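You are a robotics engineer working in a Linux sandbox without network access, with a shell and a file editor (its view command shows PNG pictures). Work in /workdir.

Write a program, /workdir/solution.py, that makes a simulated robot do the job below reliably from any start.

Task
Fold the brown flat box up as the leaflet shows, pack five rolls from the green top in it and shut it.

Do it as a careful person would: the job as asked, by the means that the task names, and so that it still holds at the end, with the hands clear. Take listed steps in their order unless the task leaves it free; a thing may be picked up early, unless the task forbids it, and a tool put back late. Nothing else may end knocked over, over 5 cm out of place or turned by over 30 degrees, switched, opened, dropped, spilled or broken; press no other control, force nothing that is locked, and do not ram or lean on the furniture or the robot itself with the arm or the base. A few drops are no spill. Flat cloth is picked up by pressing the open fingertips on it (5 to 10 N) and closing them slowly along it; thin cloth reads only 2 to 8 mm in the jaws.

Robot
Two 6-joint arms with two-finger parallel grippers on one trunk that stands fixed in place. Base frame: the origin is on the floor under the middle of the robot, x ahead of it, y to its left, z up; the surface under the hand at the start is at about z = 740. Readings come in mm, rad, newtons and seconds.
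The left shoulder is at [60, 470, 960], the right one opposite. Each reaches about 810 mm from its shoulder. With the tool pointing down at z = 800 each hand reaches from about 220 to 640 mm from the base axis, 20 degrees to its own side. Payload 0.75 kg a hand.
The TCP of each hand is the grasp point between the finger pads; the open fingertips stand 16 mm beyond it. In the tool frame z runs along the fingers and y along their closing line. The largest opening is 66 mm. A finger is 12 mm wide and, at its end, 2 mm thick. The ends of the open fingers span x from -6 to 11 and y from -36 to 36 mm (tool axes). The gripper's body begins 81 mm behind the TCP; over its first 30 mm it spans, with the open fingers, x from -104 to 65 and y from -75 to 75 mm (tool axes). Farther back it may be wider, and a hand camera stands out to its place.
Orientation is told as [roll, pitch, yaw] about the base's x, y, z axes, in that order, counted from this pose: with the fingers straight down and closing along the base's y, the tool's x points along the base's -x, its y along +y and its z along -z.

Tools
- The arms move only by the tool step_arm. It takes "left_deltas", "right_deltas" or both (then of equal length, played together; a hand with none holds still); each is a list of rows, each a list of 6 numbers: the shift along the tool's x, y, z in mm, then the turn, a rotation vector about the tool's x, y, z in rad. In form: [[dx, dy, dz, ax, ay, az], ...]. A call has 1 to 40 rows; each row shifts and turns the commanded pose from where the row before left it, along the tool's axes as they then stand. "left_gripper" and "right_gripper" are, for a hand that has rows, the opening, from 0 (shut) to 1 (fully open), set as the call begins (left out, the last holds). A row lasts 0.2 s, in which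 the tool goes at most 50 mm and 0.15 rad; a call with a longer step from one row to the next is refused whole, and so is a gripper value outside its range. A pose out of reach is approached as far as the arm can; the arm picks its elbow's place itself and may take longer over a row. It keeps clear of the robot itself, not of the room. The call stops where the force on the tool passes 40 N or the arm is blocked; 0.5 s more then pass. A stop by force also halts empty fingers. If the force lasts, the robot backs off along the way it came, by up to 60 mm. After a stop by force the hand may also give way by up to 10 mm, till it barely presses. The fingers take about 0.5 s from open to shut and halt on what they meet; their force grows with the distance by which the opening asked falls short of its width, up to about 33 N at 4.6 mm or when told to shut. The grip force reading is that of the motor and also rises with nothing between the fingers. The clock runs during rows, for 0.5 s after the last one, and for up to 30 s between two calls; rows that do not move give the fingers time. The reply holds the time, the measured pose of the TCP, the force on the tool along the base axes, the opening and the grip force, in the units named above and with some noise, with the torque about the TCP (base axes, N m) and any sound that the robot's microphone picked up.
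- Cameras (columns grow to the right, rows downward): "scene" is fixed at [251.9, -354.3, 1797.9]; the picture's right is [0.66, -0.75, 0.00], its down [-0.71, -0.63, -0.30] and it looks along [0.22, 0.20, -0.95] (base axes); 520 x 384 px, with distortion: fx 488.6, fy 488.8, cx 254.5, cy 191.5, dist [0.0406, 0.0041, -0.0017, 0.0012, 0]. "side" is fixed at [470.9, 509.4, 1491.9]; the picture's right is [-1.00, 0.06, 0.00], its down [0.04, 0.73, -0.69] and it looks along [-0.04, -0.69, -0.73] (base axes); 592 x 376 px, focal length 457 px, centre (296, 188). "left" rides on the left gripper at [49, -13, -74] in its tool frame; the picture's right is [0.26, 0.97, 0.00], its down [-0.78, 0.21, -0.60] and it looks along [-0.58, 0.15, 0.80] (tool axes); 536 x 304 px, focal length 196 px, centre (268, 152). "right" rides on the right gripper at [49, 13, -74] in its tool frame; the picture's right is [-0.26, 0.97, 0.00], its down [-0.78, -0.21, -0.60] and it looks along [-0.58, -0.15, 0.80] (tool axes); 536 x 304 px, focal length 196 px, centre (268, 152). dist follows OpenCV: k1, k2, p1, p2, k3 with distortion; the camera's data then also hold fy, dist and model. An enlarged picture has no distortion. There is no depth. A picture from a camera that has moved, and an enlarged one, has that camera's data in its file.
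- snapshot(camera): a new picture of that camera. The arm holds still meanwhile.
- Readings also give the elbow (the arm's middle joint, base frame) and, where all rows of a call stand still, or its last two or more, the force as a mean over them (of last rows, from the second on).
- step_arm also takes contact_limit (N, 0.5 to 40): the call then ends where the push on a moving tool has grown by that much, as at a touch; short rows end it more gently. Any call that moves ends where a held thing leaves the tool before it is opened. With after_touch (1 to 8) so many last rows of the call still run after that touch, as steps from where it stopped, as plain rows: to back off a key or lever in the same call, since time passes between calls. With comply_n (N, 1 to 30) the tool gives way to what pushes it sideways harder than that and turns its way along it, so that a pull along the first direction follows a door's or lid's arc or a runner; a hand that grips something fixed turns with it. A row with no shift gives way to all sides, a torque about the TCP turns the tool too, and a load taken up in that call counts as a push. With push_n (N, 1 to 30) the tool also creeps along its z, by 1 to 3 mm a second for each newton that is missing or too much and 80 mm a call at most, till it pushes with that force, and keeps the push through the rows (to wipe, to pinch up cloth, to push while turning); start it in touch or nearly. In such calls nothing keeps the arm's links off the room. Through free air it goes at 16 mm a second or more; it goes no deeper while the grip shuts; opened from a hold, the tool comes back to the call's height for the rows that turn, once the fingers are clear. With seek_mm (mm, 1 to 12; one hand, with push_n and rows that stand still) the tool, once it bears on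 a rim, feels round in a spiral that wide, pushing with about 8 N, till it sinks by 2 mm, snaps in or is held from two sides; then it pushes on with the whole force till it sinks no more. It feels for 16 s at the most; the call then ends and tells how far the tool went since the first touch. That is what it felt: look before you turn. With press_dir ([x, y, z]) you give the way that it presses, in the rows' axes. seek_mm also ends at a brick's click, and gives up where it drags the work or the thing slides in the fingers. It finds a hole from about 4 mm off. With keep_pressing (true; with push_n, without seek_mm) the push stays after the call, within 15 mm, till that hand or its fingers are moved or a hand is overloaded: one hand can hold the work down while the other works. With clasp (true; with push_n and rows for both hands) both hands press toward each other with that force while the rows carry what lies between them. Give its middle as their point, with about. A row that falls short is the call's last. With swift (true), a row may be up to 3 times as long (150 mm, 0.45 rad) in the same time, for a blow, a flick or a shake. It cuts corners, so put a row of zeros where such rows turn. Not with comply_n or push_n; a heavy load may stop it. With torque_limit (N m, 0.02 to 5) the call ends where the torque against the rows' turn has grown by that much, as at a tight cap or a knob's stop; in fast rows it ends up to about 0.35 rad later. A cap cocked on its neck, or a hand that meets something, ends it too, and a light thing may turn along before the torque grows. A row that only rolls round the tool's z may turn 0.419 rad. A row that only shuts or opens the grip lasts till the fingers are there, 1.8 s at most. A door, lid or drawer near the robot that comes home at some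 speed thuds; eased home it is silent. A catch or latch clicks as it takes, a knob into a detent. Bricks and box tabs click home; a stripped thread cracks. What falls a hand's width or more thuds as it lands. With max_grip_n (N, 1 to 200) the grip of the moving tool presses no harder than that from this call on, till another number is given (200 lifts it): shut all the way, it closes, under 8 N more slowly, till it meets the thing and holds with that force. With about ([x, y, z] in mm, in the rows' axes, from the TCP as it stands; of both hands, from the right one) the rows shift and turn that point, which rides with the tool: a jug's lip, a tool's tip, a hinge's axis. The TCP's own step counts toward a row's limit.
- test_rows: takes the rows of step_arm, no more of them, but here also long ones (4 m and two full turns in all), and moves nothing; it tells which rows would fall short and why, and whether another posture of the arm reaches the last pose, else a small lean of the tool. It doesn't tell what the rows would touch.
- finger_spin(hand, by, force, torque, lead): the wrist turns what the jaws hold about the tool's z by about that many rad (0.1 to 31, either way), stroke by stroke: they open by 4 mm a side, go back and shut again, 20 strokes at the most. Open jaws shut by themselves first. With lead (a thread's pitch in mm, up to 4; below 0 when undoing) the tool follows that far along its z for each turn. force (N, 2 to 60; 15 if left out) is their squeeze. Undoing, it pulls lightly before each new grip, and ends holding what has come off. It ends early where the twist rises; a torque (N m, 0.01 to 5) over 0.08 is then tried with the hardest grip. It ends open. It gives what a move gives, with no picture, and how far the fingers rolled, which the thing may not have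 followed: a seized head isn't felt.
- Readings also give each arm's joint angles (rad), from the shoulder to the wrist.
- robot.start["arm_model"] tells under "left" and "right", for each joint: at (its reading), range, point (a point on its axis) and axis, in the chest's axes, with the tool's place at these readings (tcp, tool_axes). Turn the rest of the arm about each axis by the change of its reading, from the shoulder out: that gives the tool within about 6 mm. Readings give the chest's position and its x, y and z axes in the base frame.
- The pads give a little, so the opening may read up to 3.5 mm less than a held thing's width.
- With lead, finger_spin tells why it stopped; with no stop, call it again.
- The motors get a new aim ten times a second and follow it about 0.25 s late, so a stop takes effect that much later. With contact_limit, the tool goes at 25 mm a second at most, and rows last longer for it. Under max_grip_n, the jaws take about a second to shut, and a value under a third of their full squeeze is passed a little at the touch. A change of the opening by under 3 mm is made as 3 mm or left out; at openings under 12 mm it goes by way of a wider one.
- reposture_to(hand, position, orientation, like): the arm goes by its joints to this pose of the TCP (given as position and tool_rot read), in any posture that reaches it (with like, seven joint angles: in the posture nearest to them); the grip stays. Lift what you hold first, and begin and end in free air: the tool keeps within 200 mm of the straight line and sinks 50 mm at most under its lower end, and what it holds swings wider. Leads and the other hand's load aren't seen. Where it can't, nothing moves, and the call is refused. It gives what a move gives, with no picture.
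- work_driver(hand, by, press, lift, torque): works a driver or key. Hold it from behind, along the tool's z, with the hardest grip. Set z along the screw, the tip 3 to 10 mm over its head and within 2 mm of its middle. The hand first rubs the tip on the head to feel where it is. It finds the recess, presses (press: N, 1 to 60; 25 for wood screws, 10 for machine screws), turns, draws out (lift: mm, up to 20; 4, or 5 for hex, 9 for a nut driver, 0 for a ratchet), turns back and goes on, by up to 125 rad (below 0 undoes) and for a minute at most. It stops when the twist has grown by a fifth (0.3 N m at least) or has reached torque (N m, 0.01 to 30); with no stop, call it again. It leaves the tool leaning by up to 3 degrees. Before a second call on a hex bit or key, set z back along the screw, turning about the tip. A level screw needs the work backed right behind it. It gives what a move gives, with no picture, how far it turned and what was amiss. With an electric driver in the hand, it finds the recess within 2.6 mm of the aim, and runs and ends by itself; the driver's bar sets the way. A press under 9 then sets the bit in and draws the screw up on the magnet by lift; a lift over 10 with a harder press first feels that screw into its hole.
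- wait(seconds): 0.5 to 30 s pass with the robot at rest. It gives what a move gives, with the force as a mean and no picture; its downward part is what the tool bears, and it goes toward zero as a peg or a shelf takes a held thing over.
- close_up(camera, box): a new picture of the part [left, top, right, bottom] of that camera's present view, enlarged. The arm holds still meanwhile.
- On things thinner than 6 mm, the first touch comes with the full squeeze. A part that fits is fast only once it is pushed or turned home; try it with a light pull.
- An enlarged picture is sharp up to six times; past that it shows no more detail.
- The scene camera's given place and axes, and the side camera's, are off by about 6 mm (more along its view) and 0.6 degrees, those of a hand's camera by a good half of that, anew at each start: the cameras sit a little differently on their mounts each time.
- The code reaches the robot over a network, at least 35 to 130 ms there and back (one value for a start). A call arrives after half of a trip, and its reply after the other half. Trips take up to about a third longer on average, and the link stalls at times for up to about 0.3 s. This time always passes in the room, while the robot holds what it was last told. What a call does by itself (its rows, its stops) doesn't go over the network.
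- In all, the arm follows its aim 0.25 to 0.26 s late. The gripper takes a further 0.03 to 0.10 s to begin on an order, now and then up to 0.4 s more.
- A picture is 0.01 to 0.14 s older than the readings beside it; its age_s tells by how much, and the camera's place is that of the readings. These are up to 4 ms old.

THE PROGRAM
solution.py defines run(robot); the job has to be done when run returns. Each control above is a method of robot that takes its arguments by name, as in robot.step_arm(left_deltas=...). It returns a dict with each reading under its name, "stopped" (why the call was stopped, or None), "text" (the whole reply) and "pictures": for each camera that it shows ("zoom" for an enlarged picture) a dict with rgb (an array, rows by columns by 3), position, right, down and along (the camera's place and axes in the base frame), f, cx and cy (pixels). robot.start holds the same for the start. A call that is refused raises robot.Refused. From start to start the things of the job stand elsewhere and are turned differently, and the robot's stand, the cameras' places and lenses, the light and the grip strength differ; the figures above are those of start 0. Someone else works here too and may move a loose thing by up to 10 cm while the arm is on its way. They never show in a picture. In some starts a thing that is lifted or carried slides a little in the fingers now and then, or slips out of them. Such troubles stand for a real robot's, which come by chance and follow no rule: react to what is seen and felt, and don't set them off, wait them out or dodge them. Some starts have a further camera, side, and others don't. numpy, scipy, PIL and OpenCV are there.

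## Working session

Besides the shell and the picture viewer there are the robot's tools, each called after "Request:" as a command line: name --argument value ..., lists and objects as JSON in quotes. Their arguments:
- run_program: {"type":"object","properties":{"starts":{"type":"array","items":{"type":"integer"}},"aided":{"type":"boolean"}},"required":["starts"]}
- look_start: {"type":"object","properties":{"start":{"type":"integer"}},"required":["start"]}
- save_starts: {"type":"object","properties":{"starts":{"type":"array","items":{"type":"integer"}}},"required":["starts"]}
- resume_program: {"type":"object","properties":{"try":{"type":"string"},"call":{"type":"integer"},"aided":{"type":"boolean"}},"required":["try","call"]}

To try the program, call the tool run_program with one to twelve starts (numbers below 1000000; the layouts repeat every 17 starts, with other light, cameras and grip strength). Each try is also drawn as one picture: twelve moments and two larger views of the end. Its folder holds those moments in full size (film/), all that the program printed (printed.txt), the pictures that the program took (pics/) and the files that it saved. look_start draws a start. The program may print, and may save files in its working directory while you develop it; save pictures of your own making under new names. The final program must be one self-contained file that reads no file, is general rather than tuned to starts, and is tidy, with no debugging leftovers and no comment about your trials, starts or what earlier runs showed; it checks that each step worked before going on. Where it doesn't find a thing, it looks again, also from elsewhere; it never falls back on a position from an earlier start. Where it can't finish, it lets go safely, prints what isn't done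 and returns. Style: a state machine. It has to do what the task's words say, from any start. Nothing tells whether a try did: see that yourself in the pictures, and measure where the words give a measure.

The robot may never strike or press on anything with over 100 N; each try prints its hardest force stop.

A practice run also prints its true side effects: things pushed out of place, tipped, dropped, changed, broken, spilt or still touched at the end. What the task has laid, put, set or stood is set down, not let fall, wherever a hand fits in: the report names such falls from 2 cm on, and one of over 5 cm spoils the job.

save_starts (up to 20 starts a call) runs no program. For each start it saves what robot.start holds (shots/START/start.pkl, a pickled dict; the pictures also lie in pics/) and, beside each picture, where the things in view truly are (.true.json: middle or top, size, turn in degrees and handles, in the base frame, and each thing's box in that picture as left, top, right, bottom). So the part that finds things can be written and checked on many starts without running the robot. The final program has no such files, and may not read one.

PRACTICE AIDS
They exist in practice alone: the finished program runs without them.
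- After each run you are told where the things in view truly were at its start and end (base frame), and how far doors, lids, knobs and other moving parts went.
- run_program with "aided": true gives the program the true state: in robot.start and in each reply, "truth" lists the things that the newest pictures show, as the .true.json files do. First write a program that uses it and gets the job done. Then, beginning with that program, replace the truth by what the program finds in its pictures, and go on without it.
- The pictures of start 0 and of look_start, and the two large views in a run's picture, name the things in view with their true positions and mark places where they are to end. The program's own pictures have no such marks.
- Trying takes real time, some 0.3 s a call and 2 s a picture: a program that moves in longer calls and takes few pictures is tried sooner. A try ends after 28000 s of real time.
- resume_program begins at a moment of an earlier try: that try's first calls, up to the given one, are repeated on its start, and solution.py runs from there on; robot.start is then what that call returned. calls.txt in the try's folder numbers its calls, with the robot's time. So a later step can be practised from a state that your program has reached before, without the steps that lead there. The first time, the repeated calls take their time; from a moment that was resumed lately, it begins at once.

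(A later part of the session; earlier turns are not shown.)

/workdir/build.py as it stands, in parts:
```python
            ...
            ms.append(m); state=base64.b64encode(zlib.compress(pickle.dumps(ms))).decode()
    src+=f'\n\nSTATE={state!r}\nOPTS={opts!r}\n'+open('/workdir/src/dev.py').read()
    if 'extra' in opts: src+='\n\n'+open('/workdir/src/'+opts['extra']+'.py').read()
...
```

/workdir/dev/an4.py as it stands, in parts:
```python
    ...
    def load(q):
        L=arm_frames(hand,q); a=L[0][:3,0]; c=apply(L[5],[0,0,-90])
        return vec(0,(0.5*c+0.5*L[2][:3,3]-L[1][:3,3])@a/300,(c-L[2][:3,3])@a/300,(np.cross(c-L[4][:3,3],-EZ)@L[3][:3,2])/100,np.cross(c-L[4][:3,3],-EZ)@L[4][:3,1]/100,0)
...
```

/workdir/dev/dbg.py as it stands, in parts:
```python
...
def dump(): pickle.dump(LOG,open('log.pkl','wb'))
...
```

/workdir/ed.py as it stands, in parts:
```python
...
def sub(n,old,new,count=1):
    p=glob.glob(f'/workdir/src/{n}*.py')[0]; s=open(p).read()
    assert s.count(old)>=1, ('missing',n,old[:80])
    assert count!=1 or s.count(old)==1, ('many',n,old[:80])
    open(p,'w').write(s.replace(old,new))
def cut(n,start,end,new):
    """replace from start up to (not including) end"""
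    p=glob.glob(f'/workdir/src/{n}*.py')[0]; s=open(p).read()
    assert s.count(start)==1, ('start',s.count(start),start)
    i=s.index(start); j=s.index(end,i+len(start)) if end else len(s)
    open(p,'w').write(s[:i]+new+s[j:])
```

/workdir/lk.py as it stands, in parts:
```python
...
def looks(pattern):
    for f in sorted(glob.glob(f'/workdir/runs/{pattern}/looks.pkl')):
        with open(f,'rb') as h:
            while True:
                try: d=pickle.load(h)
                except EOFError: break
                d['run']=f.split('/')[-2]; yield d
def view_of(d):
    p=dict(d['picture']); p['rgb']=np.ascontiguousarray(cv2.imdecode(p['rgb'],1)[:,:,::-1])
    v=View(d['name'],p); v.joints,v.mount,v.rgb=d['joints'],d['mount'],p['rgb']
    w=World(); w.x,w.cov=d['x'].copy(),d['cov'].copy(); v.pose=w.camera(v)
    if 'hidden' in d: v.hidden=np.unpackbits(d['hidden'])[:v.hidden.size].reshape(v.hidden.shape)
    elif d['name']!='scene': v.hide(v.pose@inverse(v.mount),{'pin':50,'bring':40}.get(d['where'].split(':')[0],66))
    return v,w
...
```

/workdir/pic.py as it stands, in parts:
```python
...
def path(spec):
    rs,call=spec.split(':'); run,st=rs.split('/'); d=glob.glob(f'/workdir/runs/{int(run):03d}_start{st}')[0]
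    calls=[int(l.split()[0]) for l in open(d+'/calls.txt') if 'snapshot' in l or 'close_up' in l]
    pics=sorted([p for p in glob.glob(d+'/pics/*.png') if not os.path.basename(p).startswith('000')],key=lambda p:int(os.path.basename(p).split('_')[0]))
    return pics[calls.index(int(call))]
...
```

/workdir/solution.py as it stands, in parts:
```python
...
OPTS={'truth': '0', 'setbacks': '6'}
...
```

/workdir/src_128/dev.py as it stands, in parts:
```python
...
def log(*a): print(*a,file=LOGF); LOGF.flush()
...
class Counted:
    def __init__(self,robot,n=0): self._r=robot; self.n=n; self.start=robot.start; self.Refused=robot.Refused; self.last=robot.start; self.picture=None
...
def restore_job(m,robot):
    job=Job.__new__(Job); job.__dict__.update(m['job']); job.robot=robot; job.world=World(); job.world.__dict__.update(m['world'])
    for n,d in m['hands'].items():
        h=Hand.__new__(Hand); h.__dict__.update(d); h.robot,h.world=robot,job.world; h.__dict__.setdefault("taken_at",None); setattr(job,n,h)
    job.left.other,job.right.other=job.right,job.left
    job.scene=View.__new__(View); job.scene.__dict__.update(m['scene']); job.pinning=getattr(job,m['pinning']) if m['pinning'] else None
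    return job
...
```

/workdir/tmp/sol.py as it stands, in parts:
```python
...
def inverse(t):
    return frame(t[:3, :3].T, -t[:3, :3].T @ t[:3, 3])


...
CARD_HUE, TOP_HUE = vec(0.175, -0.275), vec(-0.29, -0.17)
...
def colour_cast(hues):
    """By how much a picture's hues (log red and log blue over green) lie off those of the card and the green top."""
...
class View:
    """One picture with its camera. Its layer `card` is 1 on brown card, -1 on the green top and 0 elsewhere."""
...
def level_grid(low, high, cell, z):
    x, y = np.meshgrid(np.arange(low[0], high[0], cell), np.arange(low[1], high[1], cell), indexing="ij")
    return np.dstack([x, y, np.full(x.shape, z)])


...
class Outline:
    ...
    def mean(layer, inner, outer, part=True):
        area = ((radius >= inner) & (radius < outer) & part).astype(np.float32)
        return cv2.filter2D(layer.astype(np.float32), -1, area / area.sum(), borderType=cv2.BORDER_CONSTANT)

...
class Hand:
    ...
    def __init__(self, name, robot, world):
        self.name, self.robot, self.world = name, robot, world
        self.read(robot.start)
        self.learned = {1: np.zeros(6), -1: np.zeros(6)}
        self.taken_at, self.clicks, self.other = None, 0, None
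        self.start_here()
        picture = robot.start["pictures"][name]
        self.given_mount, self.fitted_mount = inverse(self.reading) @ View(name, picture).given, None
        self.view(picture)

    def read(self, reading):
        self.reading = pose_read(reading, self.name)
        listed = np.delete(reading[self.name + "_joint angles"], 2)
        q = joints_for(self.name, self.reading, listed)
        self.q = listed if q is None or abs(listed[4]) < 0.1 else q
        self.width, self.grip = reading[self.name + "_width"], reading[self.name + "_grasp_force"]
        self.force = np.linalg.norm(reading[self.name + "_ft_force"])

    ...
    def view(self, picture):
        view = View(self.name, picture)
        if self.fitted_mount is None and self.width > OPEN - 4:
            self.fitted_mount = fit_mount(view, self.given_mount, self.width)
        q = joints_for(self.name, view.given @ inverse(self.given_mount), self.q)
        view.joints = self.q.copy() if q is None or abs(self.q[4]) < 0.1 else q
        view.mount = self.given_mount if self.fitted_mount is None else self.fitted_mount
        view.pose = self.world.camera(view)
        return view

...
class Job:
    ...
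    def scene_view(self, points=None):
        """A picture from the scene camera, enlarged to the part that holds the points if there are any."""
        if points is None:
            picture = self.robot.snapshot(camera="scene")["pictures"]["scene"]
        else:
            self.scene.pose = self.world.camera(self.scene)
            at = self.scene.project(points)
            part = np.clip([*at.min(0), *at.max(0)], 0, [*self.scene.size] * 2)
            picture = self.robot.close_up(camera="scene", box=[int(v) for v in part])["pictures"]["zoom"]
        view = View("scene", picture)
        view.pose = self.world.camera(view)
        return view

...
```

```bash
cd /workdir && cat src/2_vision.py
```

```text
# -------------------------------------------------------------------------------------------------------- pictures

CARD_HUE, TOP_HUE = vec(0.175, -0.275), vec(-0.29, -0.17)


def ramp(values, low, high):
    return np.clip((values - low) / (high - low), 0, 1)


def colour_cast(hues):
    """By how much a picture's hues (log red and log blue over green) lie off those of the card and the green top."""
    cast = np.zeros(2)
    for known, radius in (([TOP_HUE], 0.2), ([TOP_HUE, CARD_HUE], 0.09), ([TOP_HUE, CARD_HUE], 0.06)):
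        offsets = (hues[:, None] - known).reshape(-1, 2)
        near = offsets[np.linalg.norm(offsets - cast, axis=1) < radius]
        cast = np.median(near, 0) if len(near) > 60 else cast
    return cast


class View:
    """One picture with its camera. Its layer `card` is 1 on brown card, -1 on the green top and 0 elsewhere."""

    def __init__(self, name, picture):
        self.name = name
        right, down = unit(picture["right"]), np.asarray(picture["down"], float)
        down = unit(down - right * (down @ right))
        self.given = frame(np.column_stack([right, down, np.cross(right, down)]), picture["position"])
        self.pose, self.joints, self.box = self.given, None, None
        self.f = vec(picture["f"], picture.get("fy", picture["f"]))
        self.centre = vec(picture["cx"], picture["cy"]) - 0.5
        self.dist = np.asarray(picture.get("dist", np.zeros(5)), float)
        self.size = picture["rgb"].shape[1::-1]
        smooth = cv2.GaussianBlur(picture["rgb"].astype(np.float32), (0, 0), 0.8) + 4.0
        self.light = np.ascontiguousarray(smooth[..., 1])
        self.white = np.log(np.minimum(smooth[..., 0], smooth[..., 2]))
        hues = np.log(smooth[..., ::2] / self.light[..., None])
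        self.cast = colour_cast(hues[::4, ::4][self.light[::4, ::4] > 50])
        red, blue = np.moveaxis(hues - self.cast.astype(np.float32), 2, 0)
        self.tone = red - blue
        self.card = (ramp(red, 0.03, 0.09) * ramp(-blue, 0.11, 0.18) - ramp(-red, 0.08, 0.15)) * ramp(self.light, 14, 26)
        self.shade = np.log(self.light + 15)
        self.hidden = np.zeros(self.size[::-1], np.uint8)

    def hide(self, tool, width):
        """Leaves a gripper's fingers out of what is taken for the box."""
        for side in (1, -1):
            rails = np.stack([finger_section(side, width, back) for back in (-2, 100)], 1)
            corners = np.vstack([clipped(rail) for rail in apply(inverse(self.pose) @ tool, rails)])
            if len(corners) >= 3:
                fill_hull(self.hidden, self.pixels(corners))

    def pixels(self, points):
        """Pixel places of points given in the camera's frame."""
        xy = points[..., :2] / np.maximum(points[..., 2:], 1.0)
        if self.dist.any():
            k1, k2, p1, p2, k3 = self.dist[:5]
            r2 = np.minimum((xy ** 2).sum(-1), 1.0)
            x, y = xy[..., 0], xy[..., 1]
            g = 1 + r2 * (k1 + r2 * (k2 + r2 * k3))
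            xy = np.stack([x * g + 2 * p1 * x * y + p2 * (r2 + 2 * x * x),
                           y * g + p1 * (r2 + 2 * y * y) + 2 * p2 * x * y], -1)
        return xy * self.f + self.centre

    def project(self, points):
        return self.pixels(apply(inverse(self.pose), points))

    def inside(self, pixels, margin=1.0):
        return ((pixels > margin) & (pixels < vec(*self.size) - 1 - margin)).all(-1)

    def shows(self, pixels, margin=1.0):
        return self.inside(pixels, margin) & (self.sample(self.hidden, pixels) == 0)

    @staticmethod
    def sample(layer, pixels):
        p = np.clip(pixels, -9, 9999).astype(np.float32)
        rows = p.reshape(len(p), -1, 2)
        values = cv2.remap(layer, rows[..., 0], rows[..., 1], cv2.INTER_LINEAR, borderMode=cv2.BORDER_REPLICATE)
        return values.reshape(p.shape[:-1])

    def from_above(self, layer, grid):
        """A layer's values at a grid of points, and which of them are in the picture."""
        at = self.project(grid)
        return self.sample(layer, at), self.inside(at) & (apply(inverse(self.pose), grid)[..., 2] > 0)


def finger_section(side, width, back):
    """The corners of a finger, with some room round it, so far behind its tip (tool frame)."""
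    return np.array([(x, side * (width / 2 + y), TIP[2] - back)
                     for x in (-3 - 0.35 * back, 8 + 0.22 * back) for y in (-1 + 0.05 * back, 4 + 0.46 * back)])


def level_grid(low, high, cell, z):
    x, y = np.meshgrid(np.arange(low[0], high[0], cell), np.arange(low[1], high[1], cell), indexing="ij")
    return np.dstack([x, y, np.full(x.shape, z)])


def on_panel(name, points):
    """Which points of a panel's plane lie within its outline."""
    corners = np.array(PANELS[name][3], float)
    sides, to = np.roll(corners, -1, 0) - corners, points[:, None, :2] - corners
    return (sides[:, 0] * to[..., 1] > sides[:, 1] * to[..., 0]).all(1)


def make_edges(name, spacing=4.0):
    """Points along a panel's edges, the edge's direction there, and whether it is cut rather than creased."""
    corners = np.array(PANELS[name][3], float)
    points, ways = [], []
    for a, b in zip(corners, np.roll(corners, -1, 0)):
        count = int(np.linalg.norm(b - a) / spacing)
        for i in range(count):
            point = a + (b - a) * (i + 0.5) / count
            on_tab = name == "inner" and point[1] > 190 and 38 < abs(point[0]) < 78
            if not on_tab:
                points.append([*point, 0.0])
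                ways.append([*unit(b - a), 0.0])
    points, ways = np.array(points), np.array(ways)
    return points, ways, ~np.any([on_panel(other, points + 2 * np.cross(ways, EZ)) for other in PANELS], 0)


EDGES = {name: make_edges(name) for name in PANELS}


def clipped(polygon, depth=8.0):
    """The part of a polygon that lies before the camera."""
    if polygon[:, 2].min() >= depth:
        return polygon
    out = []
    for a, b in zip(polygon, np.roll(polygon, -1, 0)):
        if a[2] >= depth:
            out.append(a)
        if (a[2] >= depth) != (b[2] >= depth):
            out.append(a + (b - a) * (depth - a[2]) / (b[2] - a[2]))
    return np.array(out).reshape(-1, 3)


def fill_hull(mask, pixels):
    cv2.fillConvexPoly(mask, cv2.convexHull((np.clip(pixels, -8000, 8000) * 8).astype(np.int32)), 1, shift=3)


def box_mask(view, box_in_camera, frames, panels=PANELS):
    mask = np.zeros(view.size[::-1], np.uint8)
    for name in panels:
        faces = np.split(apply(box_in_camera @ frames[name], CORNERS[name]), 2)
        corners = np.vstack([clipped(face) for face in faces])
        if len(corners) >= 3:
            fill_hull(mask, view.pixels(corners))
    return mask


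def edges_in_view(view, name, panel_in_camera):
    """A panel's edge points in the picture: on the panel, their pixels, normals there, and pixels for a mm."""
    points, ways, _ = EDGES[name]
    placed = apply(panel_in_camera, points)
    at = view.pixels(placed)
    keep = (placed[:, 2] > 25) & view.shows(at, 3)
    along = (view.pixels(apply(panel_in_camera, points + ways)) - at)[keep]
    normals = along[:, ::-1] * (1, -1) / np.maximum(np.linalg.norm(along, axis=1), 1e-6)[:, None]
    return points[keep], at[keep], normals, view.f[0] / placed[keep, 2]


def card_edges(view, at, normals, halves):
    """How far along each normal, within so many pixels, brown card gives way to green or grey; nan where it doesn't."""
    index, rows = np.arange(49), np.arange(len(at))
    steps = np.outer(halves, np.linspace(-1, 1, 49))
    lines = at[:, None] + normals[:, None] * steps[..., None]
    tone, card, light = (view.sample(layer, lines) for layer in (view.tone, view.card, view.light))
    seen = view.shows(lines, 0)
    ahead = index + 2 * np.clip(np.round(62 / halves), 1, 14).astype(int)[:, None]
    beyond = rows[:, None], np.minimum(ahead, 48)
    ground = ((card < -0.3) | ((np.abs(tone) < 0.15) & (light > 60))) & seen
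    drop = tone - tone[beyond]
    good = (drop > 0.3) & (card > 0.5) & seen & ground[beyond] & (ahead <= 48)
    j = np.argmax(np.where(good, drop - 0.1 * np.abs(index + ahead - 48) / 24, -9), 1)
    part = np.clip((tone - tone[beyond][rows, j, None]) / np.maximum(drop[rows, j, None], 0.3), 0, 1)
    part = part * ((index >= j[:, None]) & (index <= ahead[rows, j, None]))
    return np.where(good[rows, j], steps[rows, j] + (part.sum(1) - 0.5) * halves / 24, np.nan)


class Outline:
    """The points where the card is seen to end against the green top, near the model's outline."""

    def __init__(self, view, box_in_camera, frames, reach, panels):
        self.view, self.groups = view, []
        mask = box_mask(view, box_in_camera, frames)
        for name in panels:
            placed = box_in_camera @ frames[name]
            points, middle, normals, scales = edges_in_view(view, name, placed)
            for normal in (normals, -normals) if len(points) else ():
                rise = ((view.pixels(apply(placed, points + EZ)) - middle) * normal).sum(1)
                edge = points + np.outer(np.sign(rise), EZ) * CARD / 2
                at = view.pixels(apply(placed, edge))
                beyond = at[:, None] + normal[:, None] * (1.5 + np.outer(scales, [0.5, 2.0, 4.0]))[..., None]
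                free = view.sample(mask, beyond).max(1) == 0
                if free.any():
                    offsets = card_edges(view, at, normal, np.maximum(reach * scales, 2.0) + 3.0)
                    found = free & np.isfinite(offsets)
                    if found.any():
                        self.groups.append((name, edge[found], (at + normal * offsets[:, None])[found],
                                            (normal / np.maximum(scales, 1.5)[:, None])[found]))
        self.count = sum(len(group[1]) for group in self.groups)

    def misfit(self, box_in_camera, frames):
        return np.concatenate([((self.view.pixels(apply(box_in_camera @ frames[name], points)) - at) * normals).sum(1)
                               for name, points, at, normals in self.groups])


def outline_clash(view, box_in_camera, frames):
    """The share of the model's outline at which the picture shows green within it or card outside it."""
    mask = box_mask(view, box_in_camera, frames)
    agree = clash = 0
    for name in PANELS:
        _, at, normals, scales = edges_in_view(view, name, box_in_camera @ frames[name])
        if len(at):
            step = normals * (2 + 4 * scales)[:, None]
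            probes = np.stack([at + step, at - step], 1)
            within = view.sample(mask, probes) > 0
            seen = view.sample(view.card, probes) * np.where(within, 1, -1)
            seen = seen[(within[:, 0] != within[:, 1]) & view.shows(probes).all(1)]
            agree += (seen > 0.5).all(1).sum()
            clash += (seen < -0.5).any(1).sum()
    return (clash + 2) / (agree + clash + 2)


def edge_support(view, box_in_camera, frames, panels=PANELS, play=1.0):
    """How much of these panels' edges the picture shows within `play` mm of the model's, and how much it lacks."""
    placed = {name: box_in_camera @ frames[name] for name in PANELS}
    points = np.vstack([apply(placed[name], EDGES[name][0]) for name in panels])
    ways = np.vstack([EDGES[name][1] @ placed[name][:3, :3].T for name in panels])
    cut = np.concatenate([EDGES[name][2] for name in panels])
    at = view.pixels(points)
    visible = (points[:, 2] > 25) & view.shows(at, 3)
    for name in PANELS:
        into = inverse(placed[name])
        eye, local = into[:3, 3], apply(into, points)
        behind = local[:, 2] * np.sign(eye[2]) < -1.0
        through = eye + (local - eye) * (eye[2] / np.where(behind, eye[2] - local[:, 2], 1))[:, None]
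        visible &= ~(behind & on_panel(name, through))
    if not visible.any():
        return np.zeros(2)
    along = (view.pixels(points + ways) - at)[visible]
    length = np.maximum(np.linalg.norm(along, axis=1), 1e-6)
    normals = along[:, ::-1] * (1, -1) / length[:, None]
    halves = (HALF + play) * view.f[0] / points[visible, 2] + 0.5
    lines = at[visible, None] + normals[:, None] * np.outer(halves, np.linspace(-1, 1, 9))[..., None]
    (shade, tone, card), (shade2, tone2, card2) = (
        [view.sample(layer, lines + k * normals[:, None]) for layer in (view.shade, view.tone, view.card)]
        for k in (-1.2, 1.2))
    step = np.maximum(ramp(np.abs(shade - shade2), 0.06, 0.16), ramp(np.abs(tone - tone2), 0.12, 0.3))
    found = (step * (np.maximum(card, card2) > 0.4) * (np.minimum(shade, shade2) > 3.75)).max(1)
    known = cut[visible] & (np.abs(card) > 0.4).all(1) & (np.abs(card2) > 0.4).all(1)
    _, cell = np.unique(at[visible] // 8 @ (1, 1000), return_inverse=True)
    crowding = np.maximum(np.bincount(cell, np.minimum(length, 2.5))[cell] / 2.5, 1)
    return np.array([found, known * (1 - found)]) @ (np.minimum(length, 1) / crowding)


def likeness(view, box_in_camera, frames, panels=PANELS, play=1.0):
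    """A score for the edges that the model shares with the picture, and for the card rather than green it covers."""
    covered = view.card[box_mask(view, box_in_camera, frames) > view.hidden].sum()
    scale = view.f[0] / (view.given[2, 3] - TABLE_Z)
    return edge_support(view, box_in_camera, frames, panels, play) @ (1, -0.7) + covered / scale ** 2 / 80


def likely_folds(sights, folds, options, count=4):
    """The few options for some folds, unlike each other, whose edges the pictures show best."""
    moving = carried_by(options[0])
    scores = [sum(likeness(*sight, panel_frames({**folds, **option}), moving, 2.0) for sight in sights)
              for option in options]
    chosen = []
    for index in np.argsort(scores)[::-1]:
        option = options[index]
        if len(chosen) < count and all(max(abs(option[name] - other[name]) for name in option) > 8 for other in chosen):
            chosen.append(option)
    return chosen


def find_box(view, folds, near, yaws):
    """Place and yaw at which the box's shape best fits the card that a fixed camera sees, and how well."""
    cell, half = 4.0, 96
    grid = level_grid((-60, -900), (960, 560), cell, TABLE_Z)
    card, seen = view.from_above(view.card, grid)
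    card = (card * seen).astype(np.float32)
    frames, eye = panel_frames(folds), view.pose[:3, 3]
    best = (-np.inf, None)
    for yaw in yaws:
        shape = np.zeros((2 * half + 1, 2 * half + 1), np.uint8)
        for name in PANELS:
            rays = apply(on_table(*near, yaw) @ frames[name], CORNERS[name]) - eye
            shadow = (eye + rays * (TABLE_Z - eye[2]) / rays[:, 2:])[:, :2]
            fill_hull(shape, ((shadow - near) / cell + half)[:, ::-1])
        around = cv2.dilate(shape, np.ones((13, 13), np.uint8)) - shape
        score = cv2.filter2D(card, -1, (shape / shape.sum() - around / around.sum()).astype(np.float32) / 2,
                             borderType=cv2.BORDER_CONSTANT)
        i, j = np.unravel_index(np.argmax(score), score.shape)
        best = max(best, (score[i, j], (*grid[i, j, :2], yaw)), key=lambda entry: entry[0])
    return vec(*best[1]), best[0]


def find_rolls(view, low, high, floor=TABLE_Z, cell=1.5):
    """Middles of the white rolls that lie flat between two corners, the clearest first."""
    grid = level_grid(np.subtract(low, 40), np.add(high, 40), cell, floor + ROLL_HEIGHT)
    white, seen = view.from_above(view.white, grid)
    card, _ = view.from_above(view.card, grid)
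    offsets = level_grid((-39, -39), (39.1, 39.1), cell, 0)
    radius, angle = np.hypot(offsets[..., 0], offsets[..., 1]), np.arctan2(offsets[..., 1], offsets[..., 0])

    def mean(layer, inner, outer, part=True):
        area = ((radius >= inner) & (radius < outer) & part).astype(np.float32)
        return cv2.filter2D(layer.astype(np.float32), -1, area / area.sum(), borderType=cv2.BORDER_CONSTANT)

    ring = np.sort([mean(white, 16, 26, np.cos(angle - k * math.pi / 4) > 0.92) for k in range(8)], 0)[1]
    contrast = np.minimum(ring - mean(white, 0, 10), ring - mean(white, 29, 37))
    valid = (mean(seen, 0, 37) > 0.99) & (mean(np.abs(card), 29, 39) > 0.3)
    sharp = np.where(valid & (contrast > 0.3), mean(white, 21, 27) - mean(white, 27.5, 33), 0)
    rolls = []
    while sharp.max() > 0.15:
        middle = grid[np.unravel_index(np.argmax(sharp), sharp.shape)]
        distance = np.linalg.norm(grid - middle, axis=2)
        weights = np.where(distance < 5, np.maximum(sharp - 0.85 * sharp.max(), 0), 0)
        rolls.append(np.tensordot(weights, grid[..., :2], 2) / weights.sum())
        sharp[distance < 45] = 0
    return rolls


def fingertip_outline(side, width):
    """Points on the outline of one fingertip as its hand camera sees it, with the outline's direction (tool frame)."""
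    a, b, c = (vec(x, side * (width / 2 + y), TIP[2]) for x, y in ((-2.1, 0), (7.2, 0), (7.2, 3.1)))
    from_a, from_c = vec(-0.35, side * 0.1, -1), vec(0.22, side * 0.39, -1)
    backs = np.arange(3, 30, 2.5)
    points = [a + (b - a) * t for t in (0.25, 0.4, 0.6, 0.75)]
    points += [a + from_a * t for t in backs] + [c + from_c * t for t in backs]
    return np.array(points), np.array([EX] * 4 + [-from_a] * len(backs) + [from_c] * len(backs))


def robust_step(misfit, jac, x, centre, prior, scale, noise=0.0):
    """Least squares with Cauchy weights and a Gaussian prior, linear about x; gives the estimate and its information."""
    y = x
    for _ in range(4):
        r = misfit + jac @ (y - x)
        w = 1 / (1 + (r / scale) ** 2) / max(scale, noise) ** 2
        info = jac.T @ (jac * w[:, None]) + prior
        y = y - np.linalg.solve(info, jac.T @ (w * r) + prior @ (y - centre))
    return y, info


def fit_mount(view, mount, width):
    """The hand camera's true place on the tool, from where it sees the open fingertips; None if it doesn't see them."""
    x, sigma = np.zeros(6), vec(2.5, 2.5, 4, 0.005, 0.005, 0.005)
    for reach in (14, 8, 4, 2, 2):
        into, found = inverse(mount @ nudge(x)), []
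        steps = np.arange(-reach - 3, reach + 3.01, 0.25)
        for side in (1, -1):
            points, ways = fingertip_outline(side, width)
            at = view.pixels(apply(into, points))
            along = view.pixels(apply(into, points + ways)) - at
            normals = side * along[:, ::-1] * (1, -1) / np.linalg.norm(along, axis=1)[:, None]
            lines = view.sample(view.light, at[:, None] + normals[:, None] * steps[:, None])
            for point, pixel, normal, line in zip(points, at, normals, lines):
                dark, bright = line[:-20], line[20:]
                score = np.where((dark < 0.55 * bright) & (dark < 70), (bright - dark) / (dark + 20), 0)
                j = int(np.argmax(score))
                if score[j] > 0.6:
                    part = np.clip((bright[j] - line[j:j + 21]) / (bright[j] - dark[j]), 0, 1)
                    found.append((point, pixel + normal * (steps[j] + (part.sum() - 0.5) * 0.25), normal))
        if len(found) < 30:
            return None
        points, pixels, normals = (np.array(column) for column in zip(*found))

        def misfit(y):
            return ((view.pixels(apply(inverse(mount @ nudge(y)), points)) - pixels) * normals).sum(1)

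        jac = np.column_stack([(misfit(x + e) - misfit(x)) / e.sum() for e in np.diag(sigma * 1e-3)])
        x, _ = robust_step(misfit(x), jac, x, np.zeros(6), np.diag(sigma ** -2), reach / 5)
    return mount @ nudge(x) if (np.abs(misfit(x)) < 0.5).sum() >= 36 else None
```

```bash
cd /workdir && python3 lk.py 136/244:9,20,321,339
```

```text
(no output)
```

View /workdir/tmp/m.png

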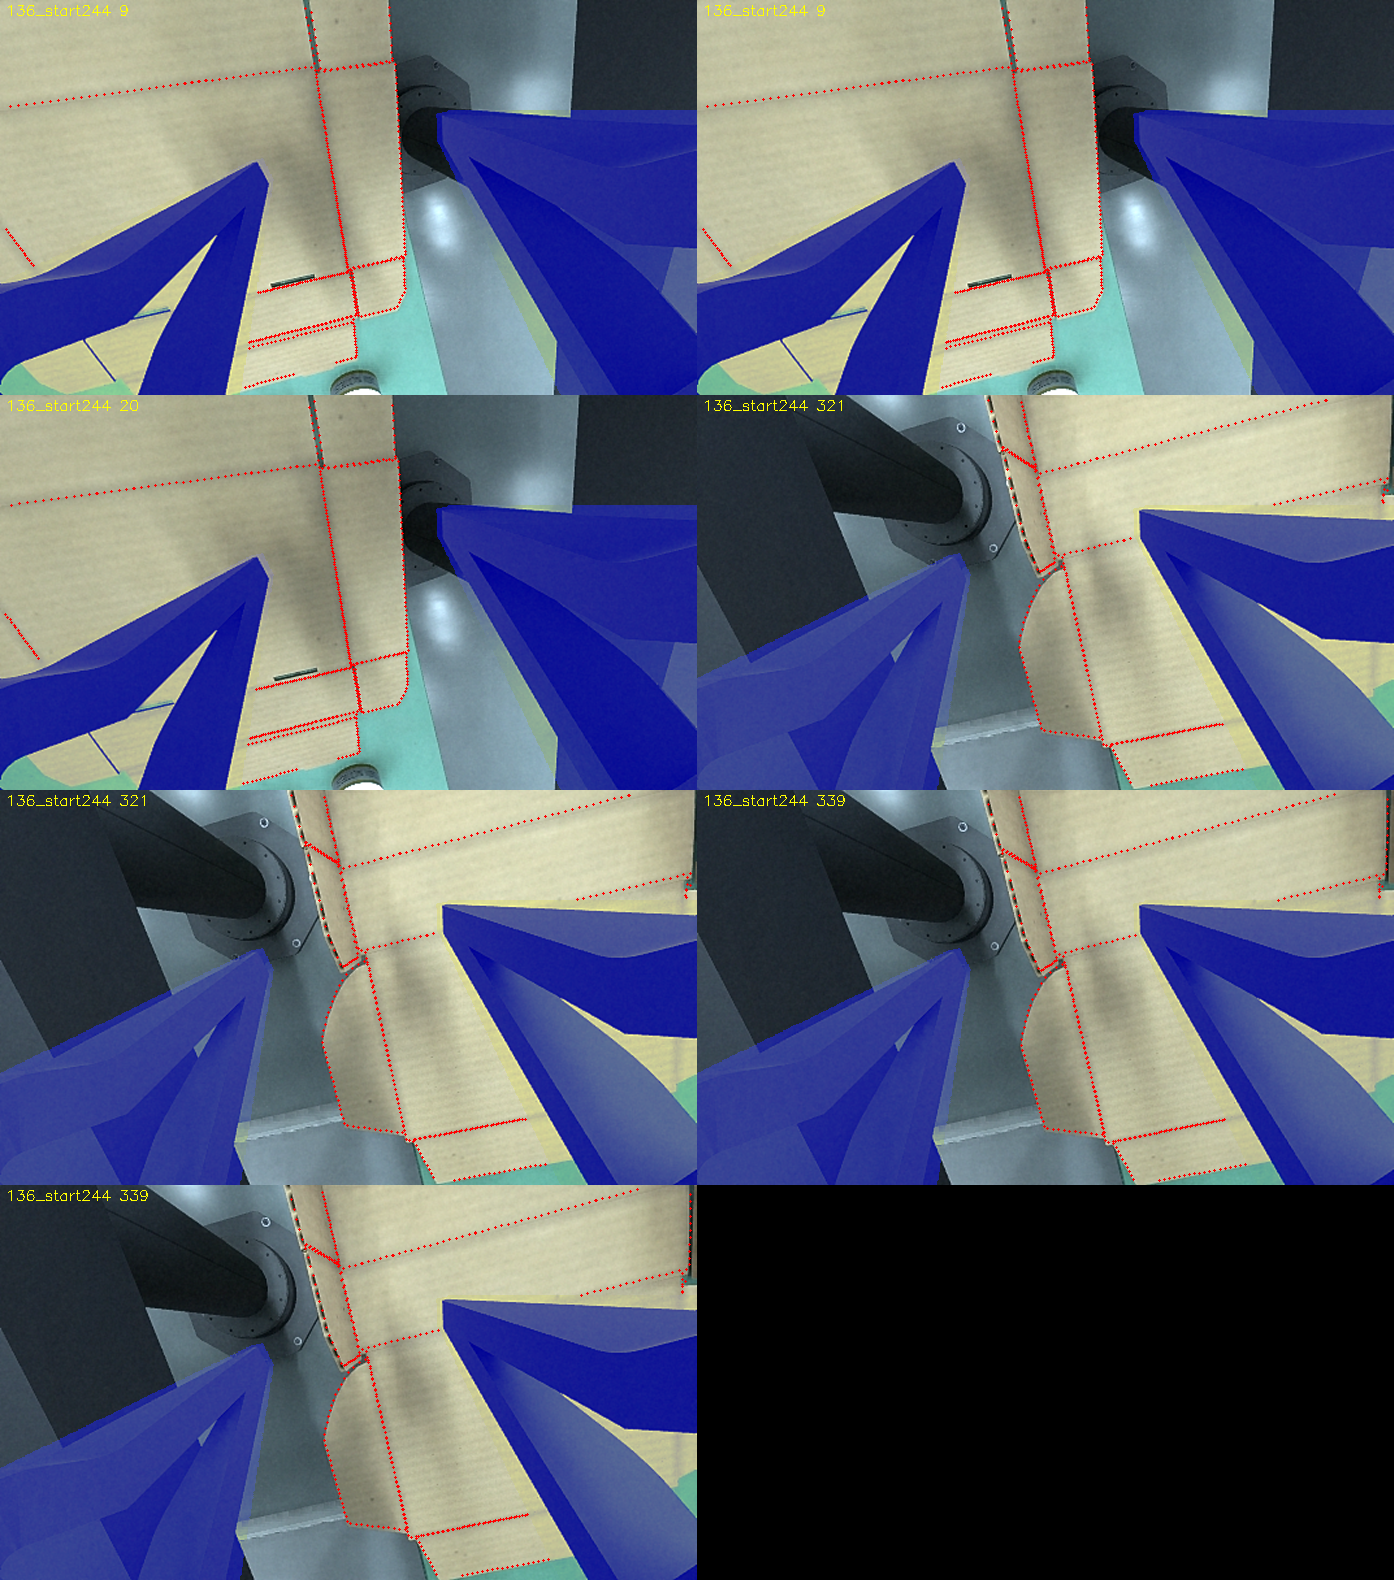

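```bash
cd /workdir && python3 - <<'E'
from lk import *
np.set_printoptions(precision=3)
for d in looks('136_start244'):
    if d['name']=='right' and (d['n']<100 or d['n']>255):
        v,w=view_of(d); print(d['n'],d['where'],d['ok'],v.cast, (v.card>0.5).mean().round(2),(v.card<-0.5).mean().round(2))
E
```

```text
5 calibrate:1332 True [-0.176  0.109] 0.37 0.15
7 calibrate:1332 True [-0.174  0.111] 0.49 0.19
9 calibrate:1332 False [-0.044  0.118] 0.0 0.41
9 calibrate:1332 False [-0.044  0.118] 0.0 0.41
16 calibrate:1332 True [-0.175  0.106] 0.38 0.15
18 calibrate:1332 True [-0.174  0.111] 0.49 0.19
20 calibrate:1332 True [-0.138  0.131] 0.44 0.05
75 measure_flap:1465 True [-0.177  0.109] 0.28 0.13
77 measure_flap:1465 True [-0.175  0.109] 0.39 0.17
79 fold_flap:1477 True [-0.175  0.112] 0.45 0.1
97 measure_flap:1465 True [-0.176  0.11 ] 0.28 0.13
99 measure_flap:1465 True [-0.174  0.108] 0.4 0.16
257 bring:1440 True [-0.168  0.101] 0.31 0.11
259 measure_flap:1465 True [-0.171  0.109] 0.29 0.31
261 measure_flap:1465 True [-0.169  0.104] 0.46 0.2
263 fold_flap:1477 True [-0.171  0.112] 0.48 0.28
281 measure_flap:1465 True [-0.17   0.109] 0.27 0.32
283 measure_flap:1465 True [-0.167  0.104] 0.46 0.2
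285 fold_flap:1477 True [-0.17  0.11] 0.48 0.26
302 measure_flap:1465 True [-0.169  0.108] 0.26 0.34
304 measure_flap:1465 True [-0.165  0.102] 0.46 0.19
306 bring:1431 True [-0.167  0.098] 0.34 0.11
313 bring:1440 True [-0.166  0.107] 0.34 0.08
321 sweep_ear:1493 False [0. 0.] 0.0 0.65
321 sweep_ear:1493 False [0. 0.] 0.0 0.65
339 sweep_ear:1493 False [0. 0.] 0.0 0.64
339 sweep_ear:1493 False [0. 0.] 0.0 0.64
355 sweep_ear:1493 False [0. 0.] 0.0 0.61
355 sweep_ear:1493 False [0. 0.] 0.0 0.61
372 sweep_ear:1493 False [0. 0.] 0.0 0.6
372 sweep_ear:1493 False [0. 0.] 0.0 0.6
```

```bash
cd /workdir && cat > tmp/cast.py <<'E'
import sys; sys.path.insert(0,'/workdir')
from lk import *
import json, multiprocessing as mp
np.set_printoptions(precision=3)
def hues_of(rgb):
    s=cv2.GaussianBlur(rgb.astype(np.float32),(0,0),0.8)+4; l=s[...,1]; h=np.log(s[...,::2]/l[...,None]); return h[::4,::4][l[::4,::4]>50]
def one(r):
    name=r.split('/')[-1]; out={}
    for cam in ('left','right','scene'):
        f=glob.glob(r+f'/pics/000_{cam}.png')
        out[cam]=[hues_of(cv2.imread(f[0])[:,:,::-1])] if f else [None]
    for i,d in enumerate(looks(name)):
        if i%3==0 or not d['ok'] or d['n']<30: out[d['name']].append((d['n'],d['ok'],hues_of(cv2.imdecode(d['picture']['rgb'],1)[:,:,::-1])[::2].astype(np.float16)))
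    return name,out
if __name__=='__main__':
    runs=[r for r in sorted(glob.glob('/workdir/runs/1[0-3]*')) if os.path.exists(r+'/looks.pkl') and open(r+'/log.txt').read(200).count('survey.0')]
    print(len(runs))
    res=dict(mp.Pool(4).map(one,runs)); pickle.dump(res,open('/workdir/tmp/hues.pkl','wb'))
E
nproc; time python3 tmp/cast.py; ls runs/136_start244/pics | head -5; python3 - <<'E'
from lk import *
np.set_printoptions(precision=3)
res=pickle.load(open('tmp/hues.pkl','rb'))
allm=[]
for name,out in res.items():
    for cam,l in out.items():
        c=np.array([colour_cast(h.astype(np.float32)) for n,ok,h in l[1:]])
        if len(c)<3: continue
        m=np.median(c,0); dev=np.linalg.norm(c-m,axis=1); allm.append(m)
        s=None if l[0] is None else np.linalg.norm(colour_cast(l[0])-m)
        if dev.max()>0.035 or s is None or s>0.025: print(name,cam,m,'dev',np.sort(dev)[-3:],'start',s)
allm=np.array(allm); print(len(allm),allm.mean(0),allm.std(0),allm.min(0),allm.max(0))
E
```

```text
2
86
000_left.json
000_left.png
000_right.json
000_right.png
000_scene.json
103_start11 left [-0.011  0.034] dev [0.017 0.022 0.029] start 0.04905637419185291
103_start13 left [ 0.024 -0.02 ] dev [0.016 0.016 0.023] start 0.0305457045707532
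103_start15 left [-0.004  0.002] dev [0.013 0.021 0.022] start 0.025188065111787106
103_start7 left [0.005 0.008] dev [0.009 0.01  0.019] start 0.03582509374881752
105_start10 left [ 0.007 -0.007] dev [0.007 0.008 0.012] start 0.026012111463699077
105_start11 left [-0.012  0.026] dev [0.017 0.017 0.025] start 0.055365389731472994
105_start14 left [-0.013  0.039] dev [0.014 0.015 0.016] start 0.026412561181537546
105_start7 left [0.004 0.007] dev [0.008 0.009 0.016] start 0.03727626042493912
107_start170 left [-0.006  0.046] dev [0.01  0.011 0.013] start 0.032062113516570956
107_start183 left [ 0.021 -0.089] dev [0.017 0.019 0.03 ] start 0.032311265774523715
115_start182 right [ 0.018 -0.018] dev [0.023 0.027 0.12 ] start 0.005620772917105331
115_start183 left [ 0.02  -0.087] dev [0.017 0.019 0.03 ] start 0.031268563598792154
115_start201 left [-0.032 -0.002] dev [0.008 0.008 0.017] start 0.026663932010108277
115_start202 left [-0.033  0.005] dev [0.008 0.016 0.017] start 0.029815608051446573
115_start205 left [-0.131  0.075] dev [0.015 0.015 0.015] start 0.028931045744137743
115_start218 left [ 0.006 -0.013] dev [0.011 0.019 0.021] start 0.02629290645154216
116_start173 left [-0.03  -0.002] dev [0.    0.002 0.003] start 0.025912124085646495
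116_start183 left [ 0.007 -0.1  ] dev [0.002 0.004 0.012] start 0.04768444183210958
116_start201 left [-0.037 -0.003] dev [0.001 0.003 0.006] start 0.030475816723385864
116_start205 left [-0.139  0.063] dev [0.001 0.001 0.008] start 0.041644311793893565
116_start208 left [-0.053  0.053] dev [0.001 0.003 0.005] start 0.029488195587323938
116_start218 left [-0.012 -0.017] dev [0.    0.003 0.008] start 0.03991906369506009
117_start183 left [ 0.021 -0.092] dev [0.02  0.022 0.028] start 0.03546802019017983
117_start203 right [-0.063  0.037] dev [0.01  0.036 0.037] start 0.003784359542199005
117_start206 left [0.007 0.001] dev [0.009 0.014 0.017] start 0.02908067656832573
123_start222 left [-0.02   0.007] dev [0.009 0.01  0.017] start 0.028367184384992156
123_start227 right [ 0.022 -0.061] dev [0.032 0.034 0.112] start 0.006795527013093129
123_start228 left [-0.015  0.033] dev [0.009 0.018 0.025] start 0.02621522934163475
127_start232 left [0.043 0.021] dev [0.03  0.033 0.035] start 0.0008094596787207799
127_start236 left [ 0.003 -0.026] dev [0.008 0.009 0.013] start 0.02878401430621642
136_start244 left [-0.058  0.01 ] dev [0.001 0.001 0.003] start 0.03668773160155668
136_start244 right [-0.169  0.107] dev [0.2 0.2 0.2] start 0.008206980098575494
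136_start245 left [ 0.    -0.023] dev [0.013 0.014 0.025] start 0.040428419096672455
136_start246 left [0.031 0.002] dev [0.01  0.012 0.014] start 0.027264033151235843
136_start248 left [-0.023  0.013] dev [0.009 0.01  0.011] start 0.02645459349117016
136_start249 left [ 0.02  -0.029] dev [0.014 0.021 0.024] start 0.04028906641749987
136_start251 left [-0.025 -0.011] dev [0.014 0.018 0.022] start 0.031264976971008725
136_start253 left [-0.027 -0.003] dev [0.027 0.031 0.035] start 0.017072034270103616
136_start253 right [-0.007 -0.011] dev [0.037 0.038 0.042] start 0.005643121214757995
136_start254 left [-0.026  0.036] dev [0.009 0.012 0.013] start 0.02685801646072476
189 [-0.008 -0.002] [0.041 0.039] [-0.169 -0.11 ] [0.103 0.11 ]
real	0m14.509s
user	0m23.848s
sys	0m3.407s
```

```bash
cd /workdir && python3 - <<'E'
from lk import *
import time
np.set_printoptions(precision=3)
KNOWN=np.array([TOP_HUE,CARD_HUE])
def cast2(hues,cast=None):
    offsets=hues[:,None]-KNOWN
    if cast is None:
        casts=level_grid((-0.3,-0.3),(0.31,0.31),0.03,0)[...,:2].reshape(-1,2)
        cast=max(casts,key=lambda c: np.prod((np.linalg.norm(offsets[::4]-c,axis=2)<0.05).sum(0)+(0,15)))
    for radius in (0.09,0.06):
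        near=offsets[np.linalg.norm(offsets-cast,axis=2)<radius]
        cast=np.median(near,0) if len(near)>60 else cast
    return cast
res=pickle.load(open('tmp/hues.pkl','rb')); seen=set(); worst=[]
for name,out in res.items():
    if name[4:] in seen: continue
    seen.add(name[4:])
    for cam,l in out.items():
        c=np.array([colour_cast(h.astype(np.float32)) for n,ok,h in l[1:]])
        if len(c)<2: continue
        m=np.median(c,0); t=time.time(); s=cast2(l[0]); t=time.time()-t
        c2=np.array([cast2(h.astype(np.float32),s) for n,ok,h in l[1:]]); dev=np.linalg.norm(c2-m,axis=1)
        sh=[np.linalg.norm(cast2(l[0]-m+d)-d) for d in ((-0.22,0.14),(0.2,-0.15),(0.15,0.2))]
        worst.append(dev.max())
        if dev.max()>0.03 or np.linalg.norm(s-m)>0.05 or max(sh)>0.06: print(name,cam,m,'seed',s-m,'dev',np.sort(dev)[-3:],'shifted',np.array(sh),round(t,2))
print(len(worst),np.percentile(worst,[50,90,99]))
E
```

```text
103_start11 left [-0.011  0.034] seed [0.292 0.162] dev [0.333 0.336 0.344] shifted [0.49  0.051 0.052] 0.06
103_start15 right [-0.003  0.005] seed [-0.004 -0.005] dev [0.029 0.03  0.03 ] shifted [0.007 0.007 0.007] 0.06
105_start14 right [-0.011  0.031] seed [-0.001 -0.002] dev [0.028 0.028 0.032] shifted [0.002 0.002 0.002] 0.06
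107_start181 left [ 0.013 -0.062] seed [0.011 0.009] dev [0.013 0.015 0.031] shifted [0.015 0.015 0.015] 0.06
117_start203 right [-0.063  0.037] seed [-0.003  0.003] dev [0.01  0.035 0.036] shifted [0.004 0.004 0.004] 0.05
123_start227 right [ 0.022 -0.061] seed [-0.005 -0.004] dev [0.011 0.032 0.033] shifted [0.007 0.007 0.007] 0.05
123_start228 right [-0.066  0.044] seed [-0.006  0.01 ] dev [0.025 0.031 0.031] shifted [0.012 0.012 0.012] 0.05
127_start232 left [0.043 0.021] seed [0.    0.001] dev [0.03  0.033 0.035] shifted [0.001 0.001 0.001] 0.06
136_start249 left [ 0.02  -0.029] seed [0.015 0.038] dev [0.014 0.021 0.023] shifted [0.484 0.041 0.041] 0.06
136_start252 right [0.003 0.019] seed [-0.004 -0.002] dev [0.028 0.03  0.031] shifted [0.005 0.005 0.005] 0.05
136_start253 left [-0.027 -0.003] seed [0.01  0.015] dev [0.027 0.031 0.035] shifted [0.019 0.018 0.018] 0.05
136_start253 right [-0.007 -0.011] seed [-0.005  0.003] dev [0.036 0.038 0.042] shifted [0.006 0.006 0.006] 0.06
152 [0.017 0.027 0.039]
```

```bash
cd /workdir && python3 - <<'E'
from ed import *
cut(2,"def colour_cast(hues):","class View:",'''def colour_cast(hues, cast):
    """By how much a picture's hues (log red and log blue over green) lie off those of the card and the green top.
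    It goes on from what is known of its camera's cast, if anything is."""
    offsets = hues[:, None] - (TOP_HUE, CARD_HUE)

    def likelihood(guess):
        top, card = (np.linalg.norm(offsets[::4] - guess, axis=2) < 0.05).sum(0)
        return top * (card + 15) * math.exp(-40 * guess @ guess)

    if cast is None:
        cast = max(level_grid((-0.3, -0.3), (0.31, 0.31), 0.03, 0)[..., :2].reshape(-1, 2), key=likelihood)
    for radius in (0.09, 0.06):
        near = offsets[np.linalg.norm(offsets - cast, axis=2) < radius]
        cast = np.median(near, 0) if len(near) > 60 else cast
    return cast


''')
sub(2,"def __init__(self, name, picture):","def __init__(self, name, picture, cast=None):")
sub(2,"self.cast = colour_cast(hues[::4, ::4][self.light[::4, ::4] > 50])","self.cast = colour_cast(hues[::4, ::4][self.light[::4, ::4] > 50], cast)")
sub(4,'''        self.given_mount, self.fitted_mount = inverse(self.reading) @ View(name, picture).given, None
''','''        first = View(name, picture)
        self.given_mount, self.fitted_mount, self.cast = inverse(self.reading) @ first.given, None, first.cast
''')
sub(4,"view = View(self.name, picture)\n","view = View(self.name, picture, self.cast)\n")
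sub(6,'view = View("scene", picture)\n','view = View("scene", picture, self.scene.cast)\n')
s=open('src/dev.py').read()
s=s.replace('h.__dict__.setdefault("taken_at",None);','h.__dict__.setdefault("taken_at",None); h.__dict__.setdefault("cast",np.array(eval(OPTS.get(n+"cast","(0.,0.)"))));')
open('src/dev.py','w').write(s)
E
./build.py; python3 - <<'E'
from lk import *
import time
np.set_printoptions(precision=3)
def old(hues):
    cast = np.zeros(2)
    for known, radius in (([TOP_HUE], 0.2), ([TOP_HUE, CARD_HUE], 0.09), ([TOP_HUE, CARD_HUE], 0.06)):
        offsets = (hues[:, None] - known).reshape(-1, 2)
        near = offsets[np.linalg.norm(offsets - cast, axis=1) < radius]
        cast = np.median(near, 0) if len(near) > 60 else cast
    return cast
res=pickle.load(open('tmp/hues.pkl','rb')); seen=set(); worst=[]
for name,out in res.items():
    if name[4:] in seen: continue
    seen.add(name[4:])
    for cam,l in out.items():
        c=np.array([old(h.astype(np.float32)) for n,ok,h in l[1:]])
        if len(c)<2: continue
        m=np.median(c,0); s=colour_cast(l[0],None)
        c2=np.array([colour_cast(h.astype(np.float32),s) for n,ok,h in l[1:]]); dev=np.linalg.norm(c2-m,axis=1)
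        sh=[np.linalg.norm(colour_cast(l[0]-m+d,None)-d) for d in ((-0.2,0.13),(0.17,-0.13),(0.12,0.15),(-0.12,-0.15))]
        worst.append(dev.max())
        if dev.max()>0.04 or np.linalg.norm(s-m)>0.05 or max(sh)>0.06: print(name,cam,m,'seed',s-m,'dev',np.sort(dev)[-3:],'shifted',np.array(sh))
print(len(worst),np.percentile(worst,[50,90,99]))
E
```

```text
103_start11 left [-0.011  0.034] seed [0.023 0.045] dev [0.016 0.021 0.029] shifted [0.485 0.056 0.05  0.334]
136_start249 left [ 0.02  -0.029] seed [0.015 0.038] dev [0.014 0.021 0.023] shifted [0.041 0.041 0.041 0.324]
136_start253 right [-0.007 -0.011] seed [-0.005  0.003] dev [0.036 0.038 0.042] shifted [0.006 0.006 0.006 0.006]
152 [0.017 0.027 0.035]
```

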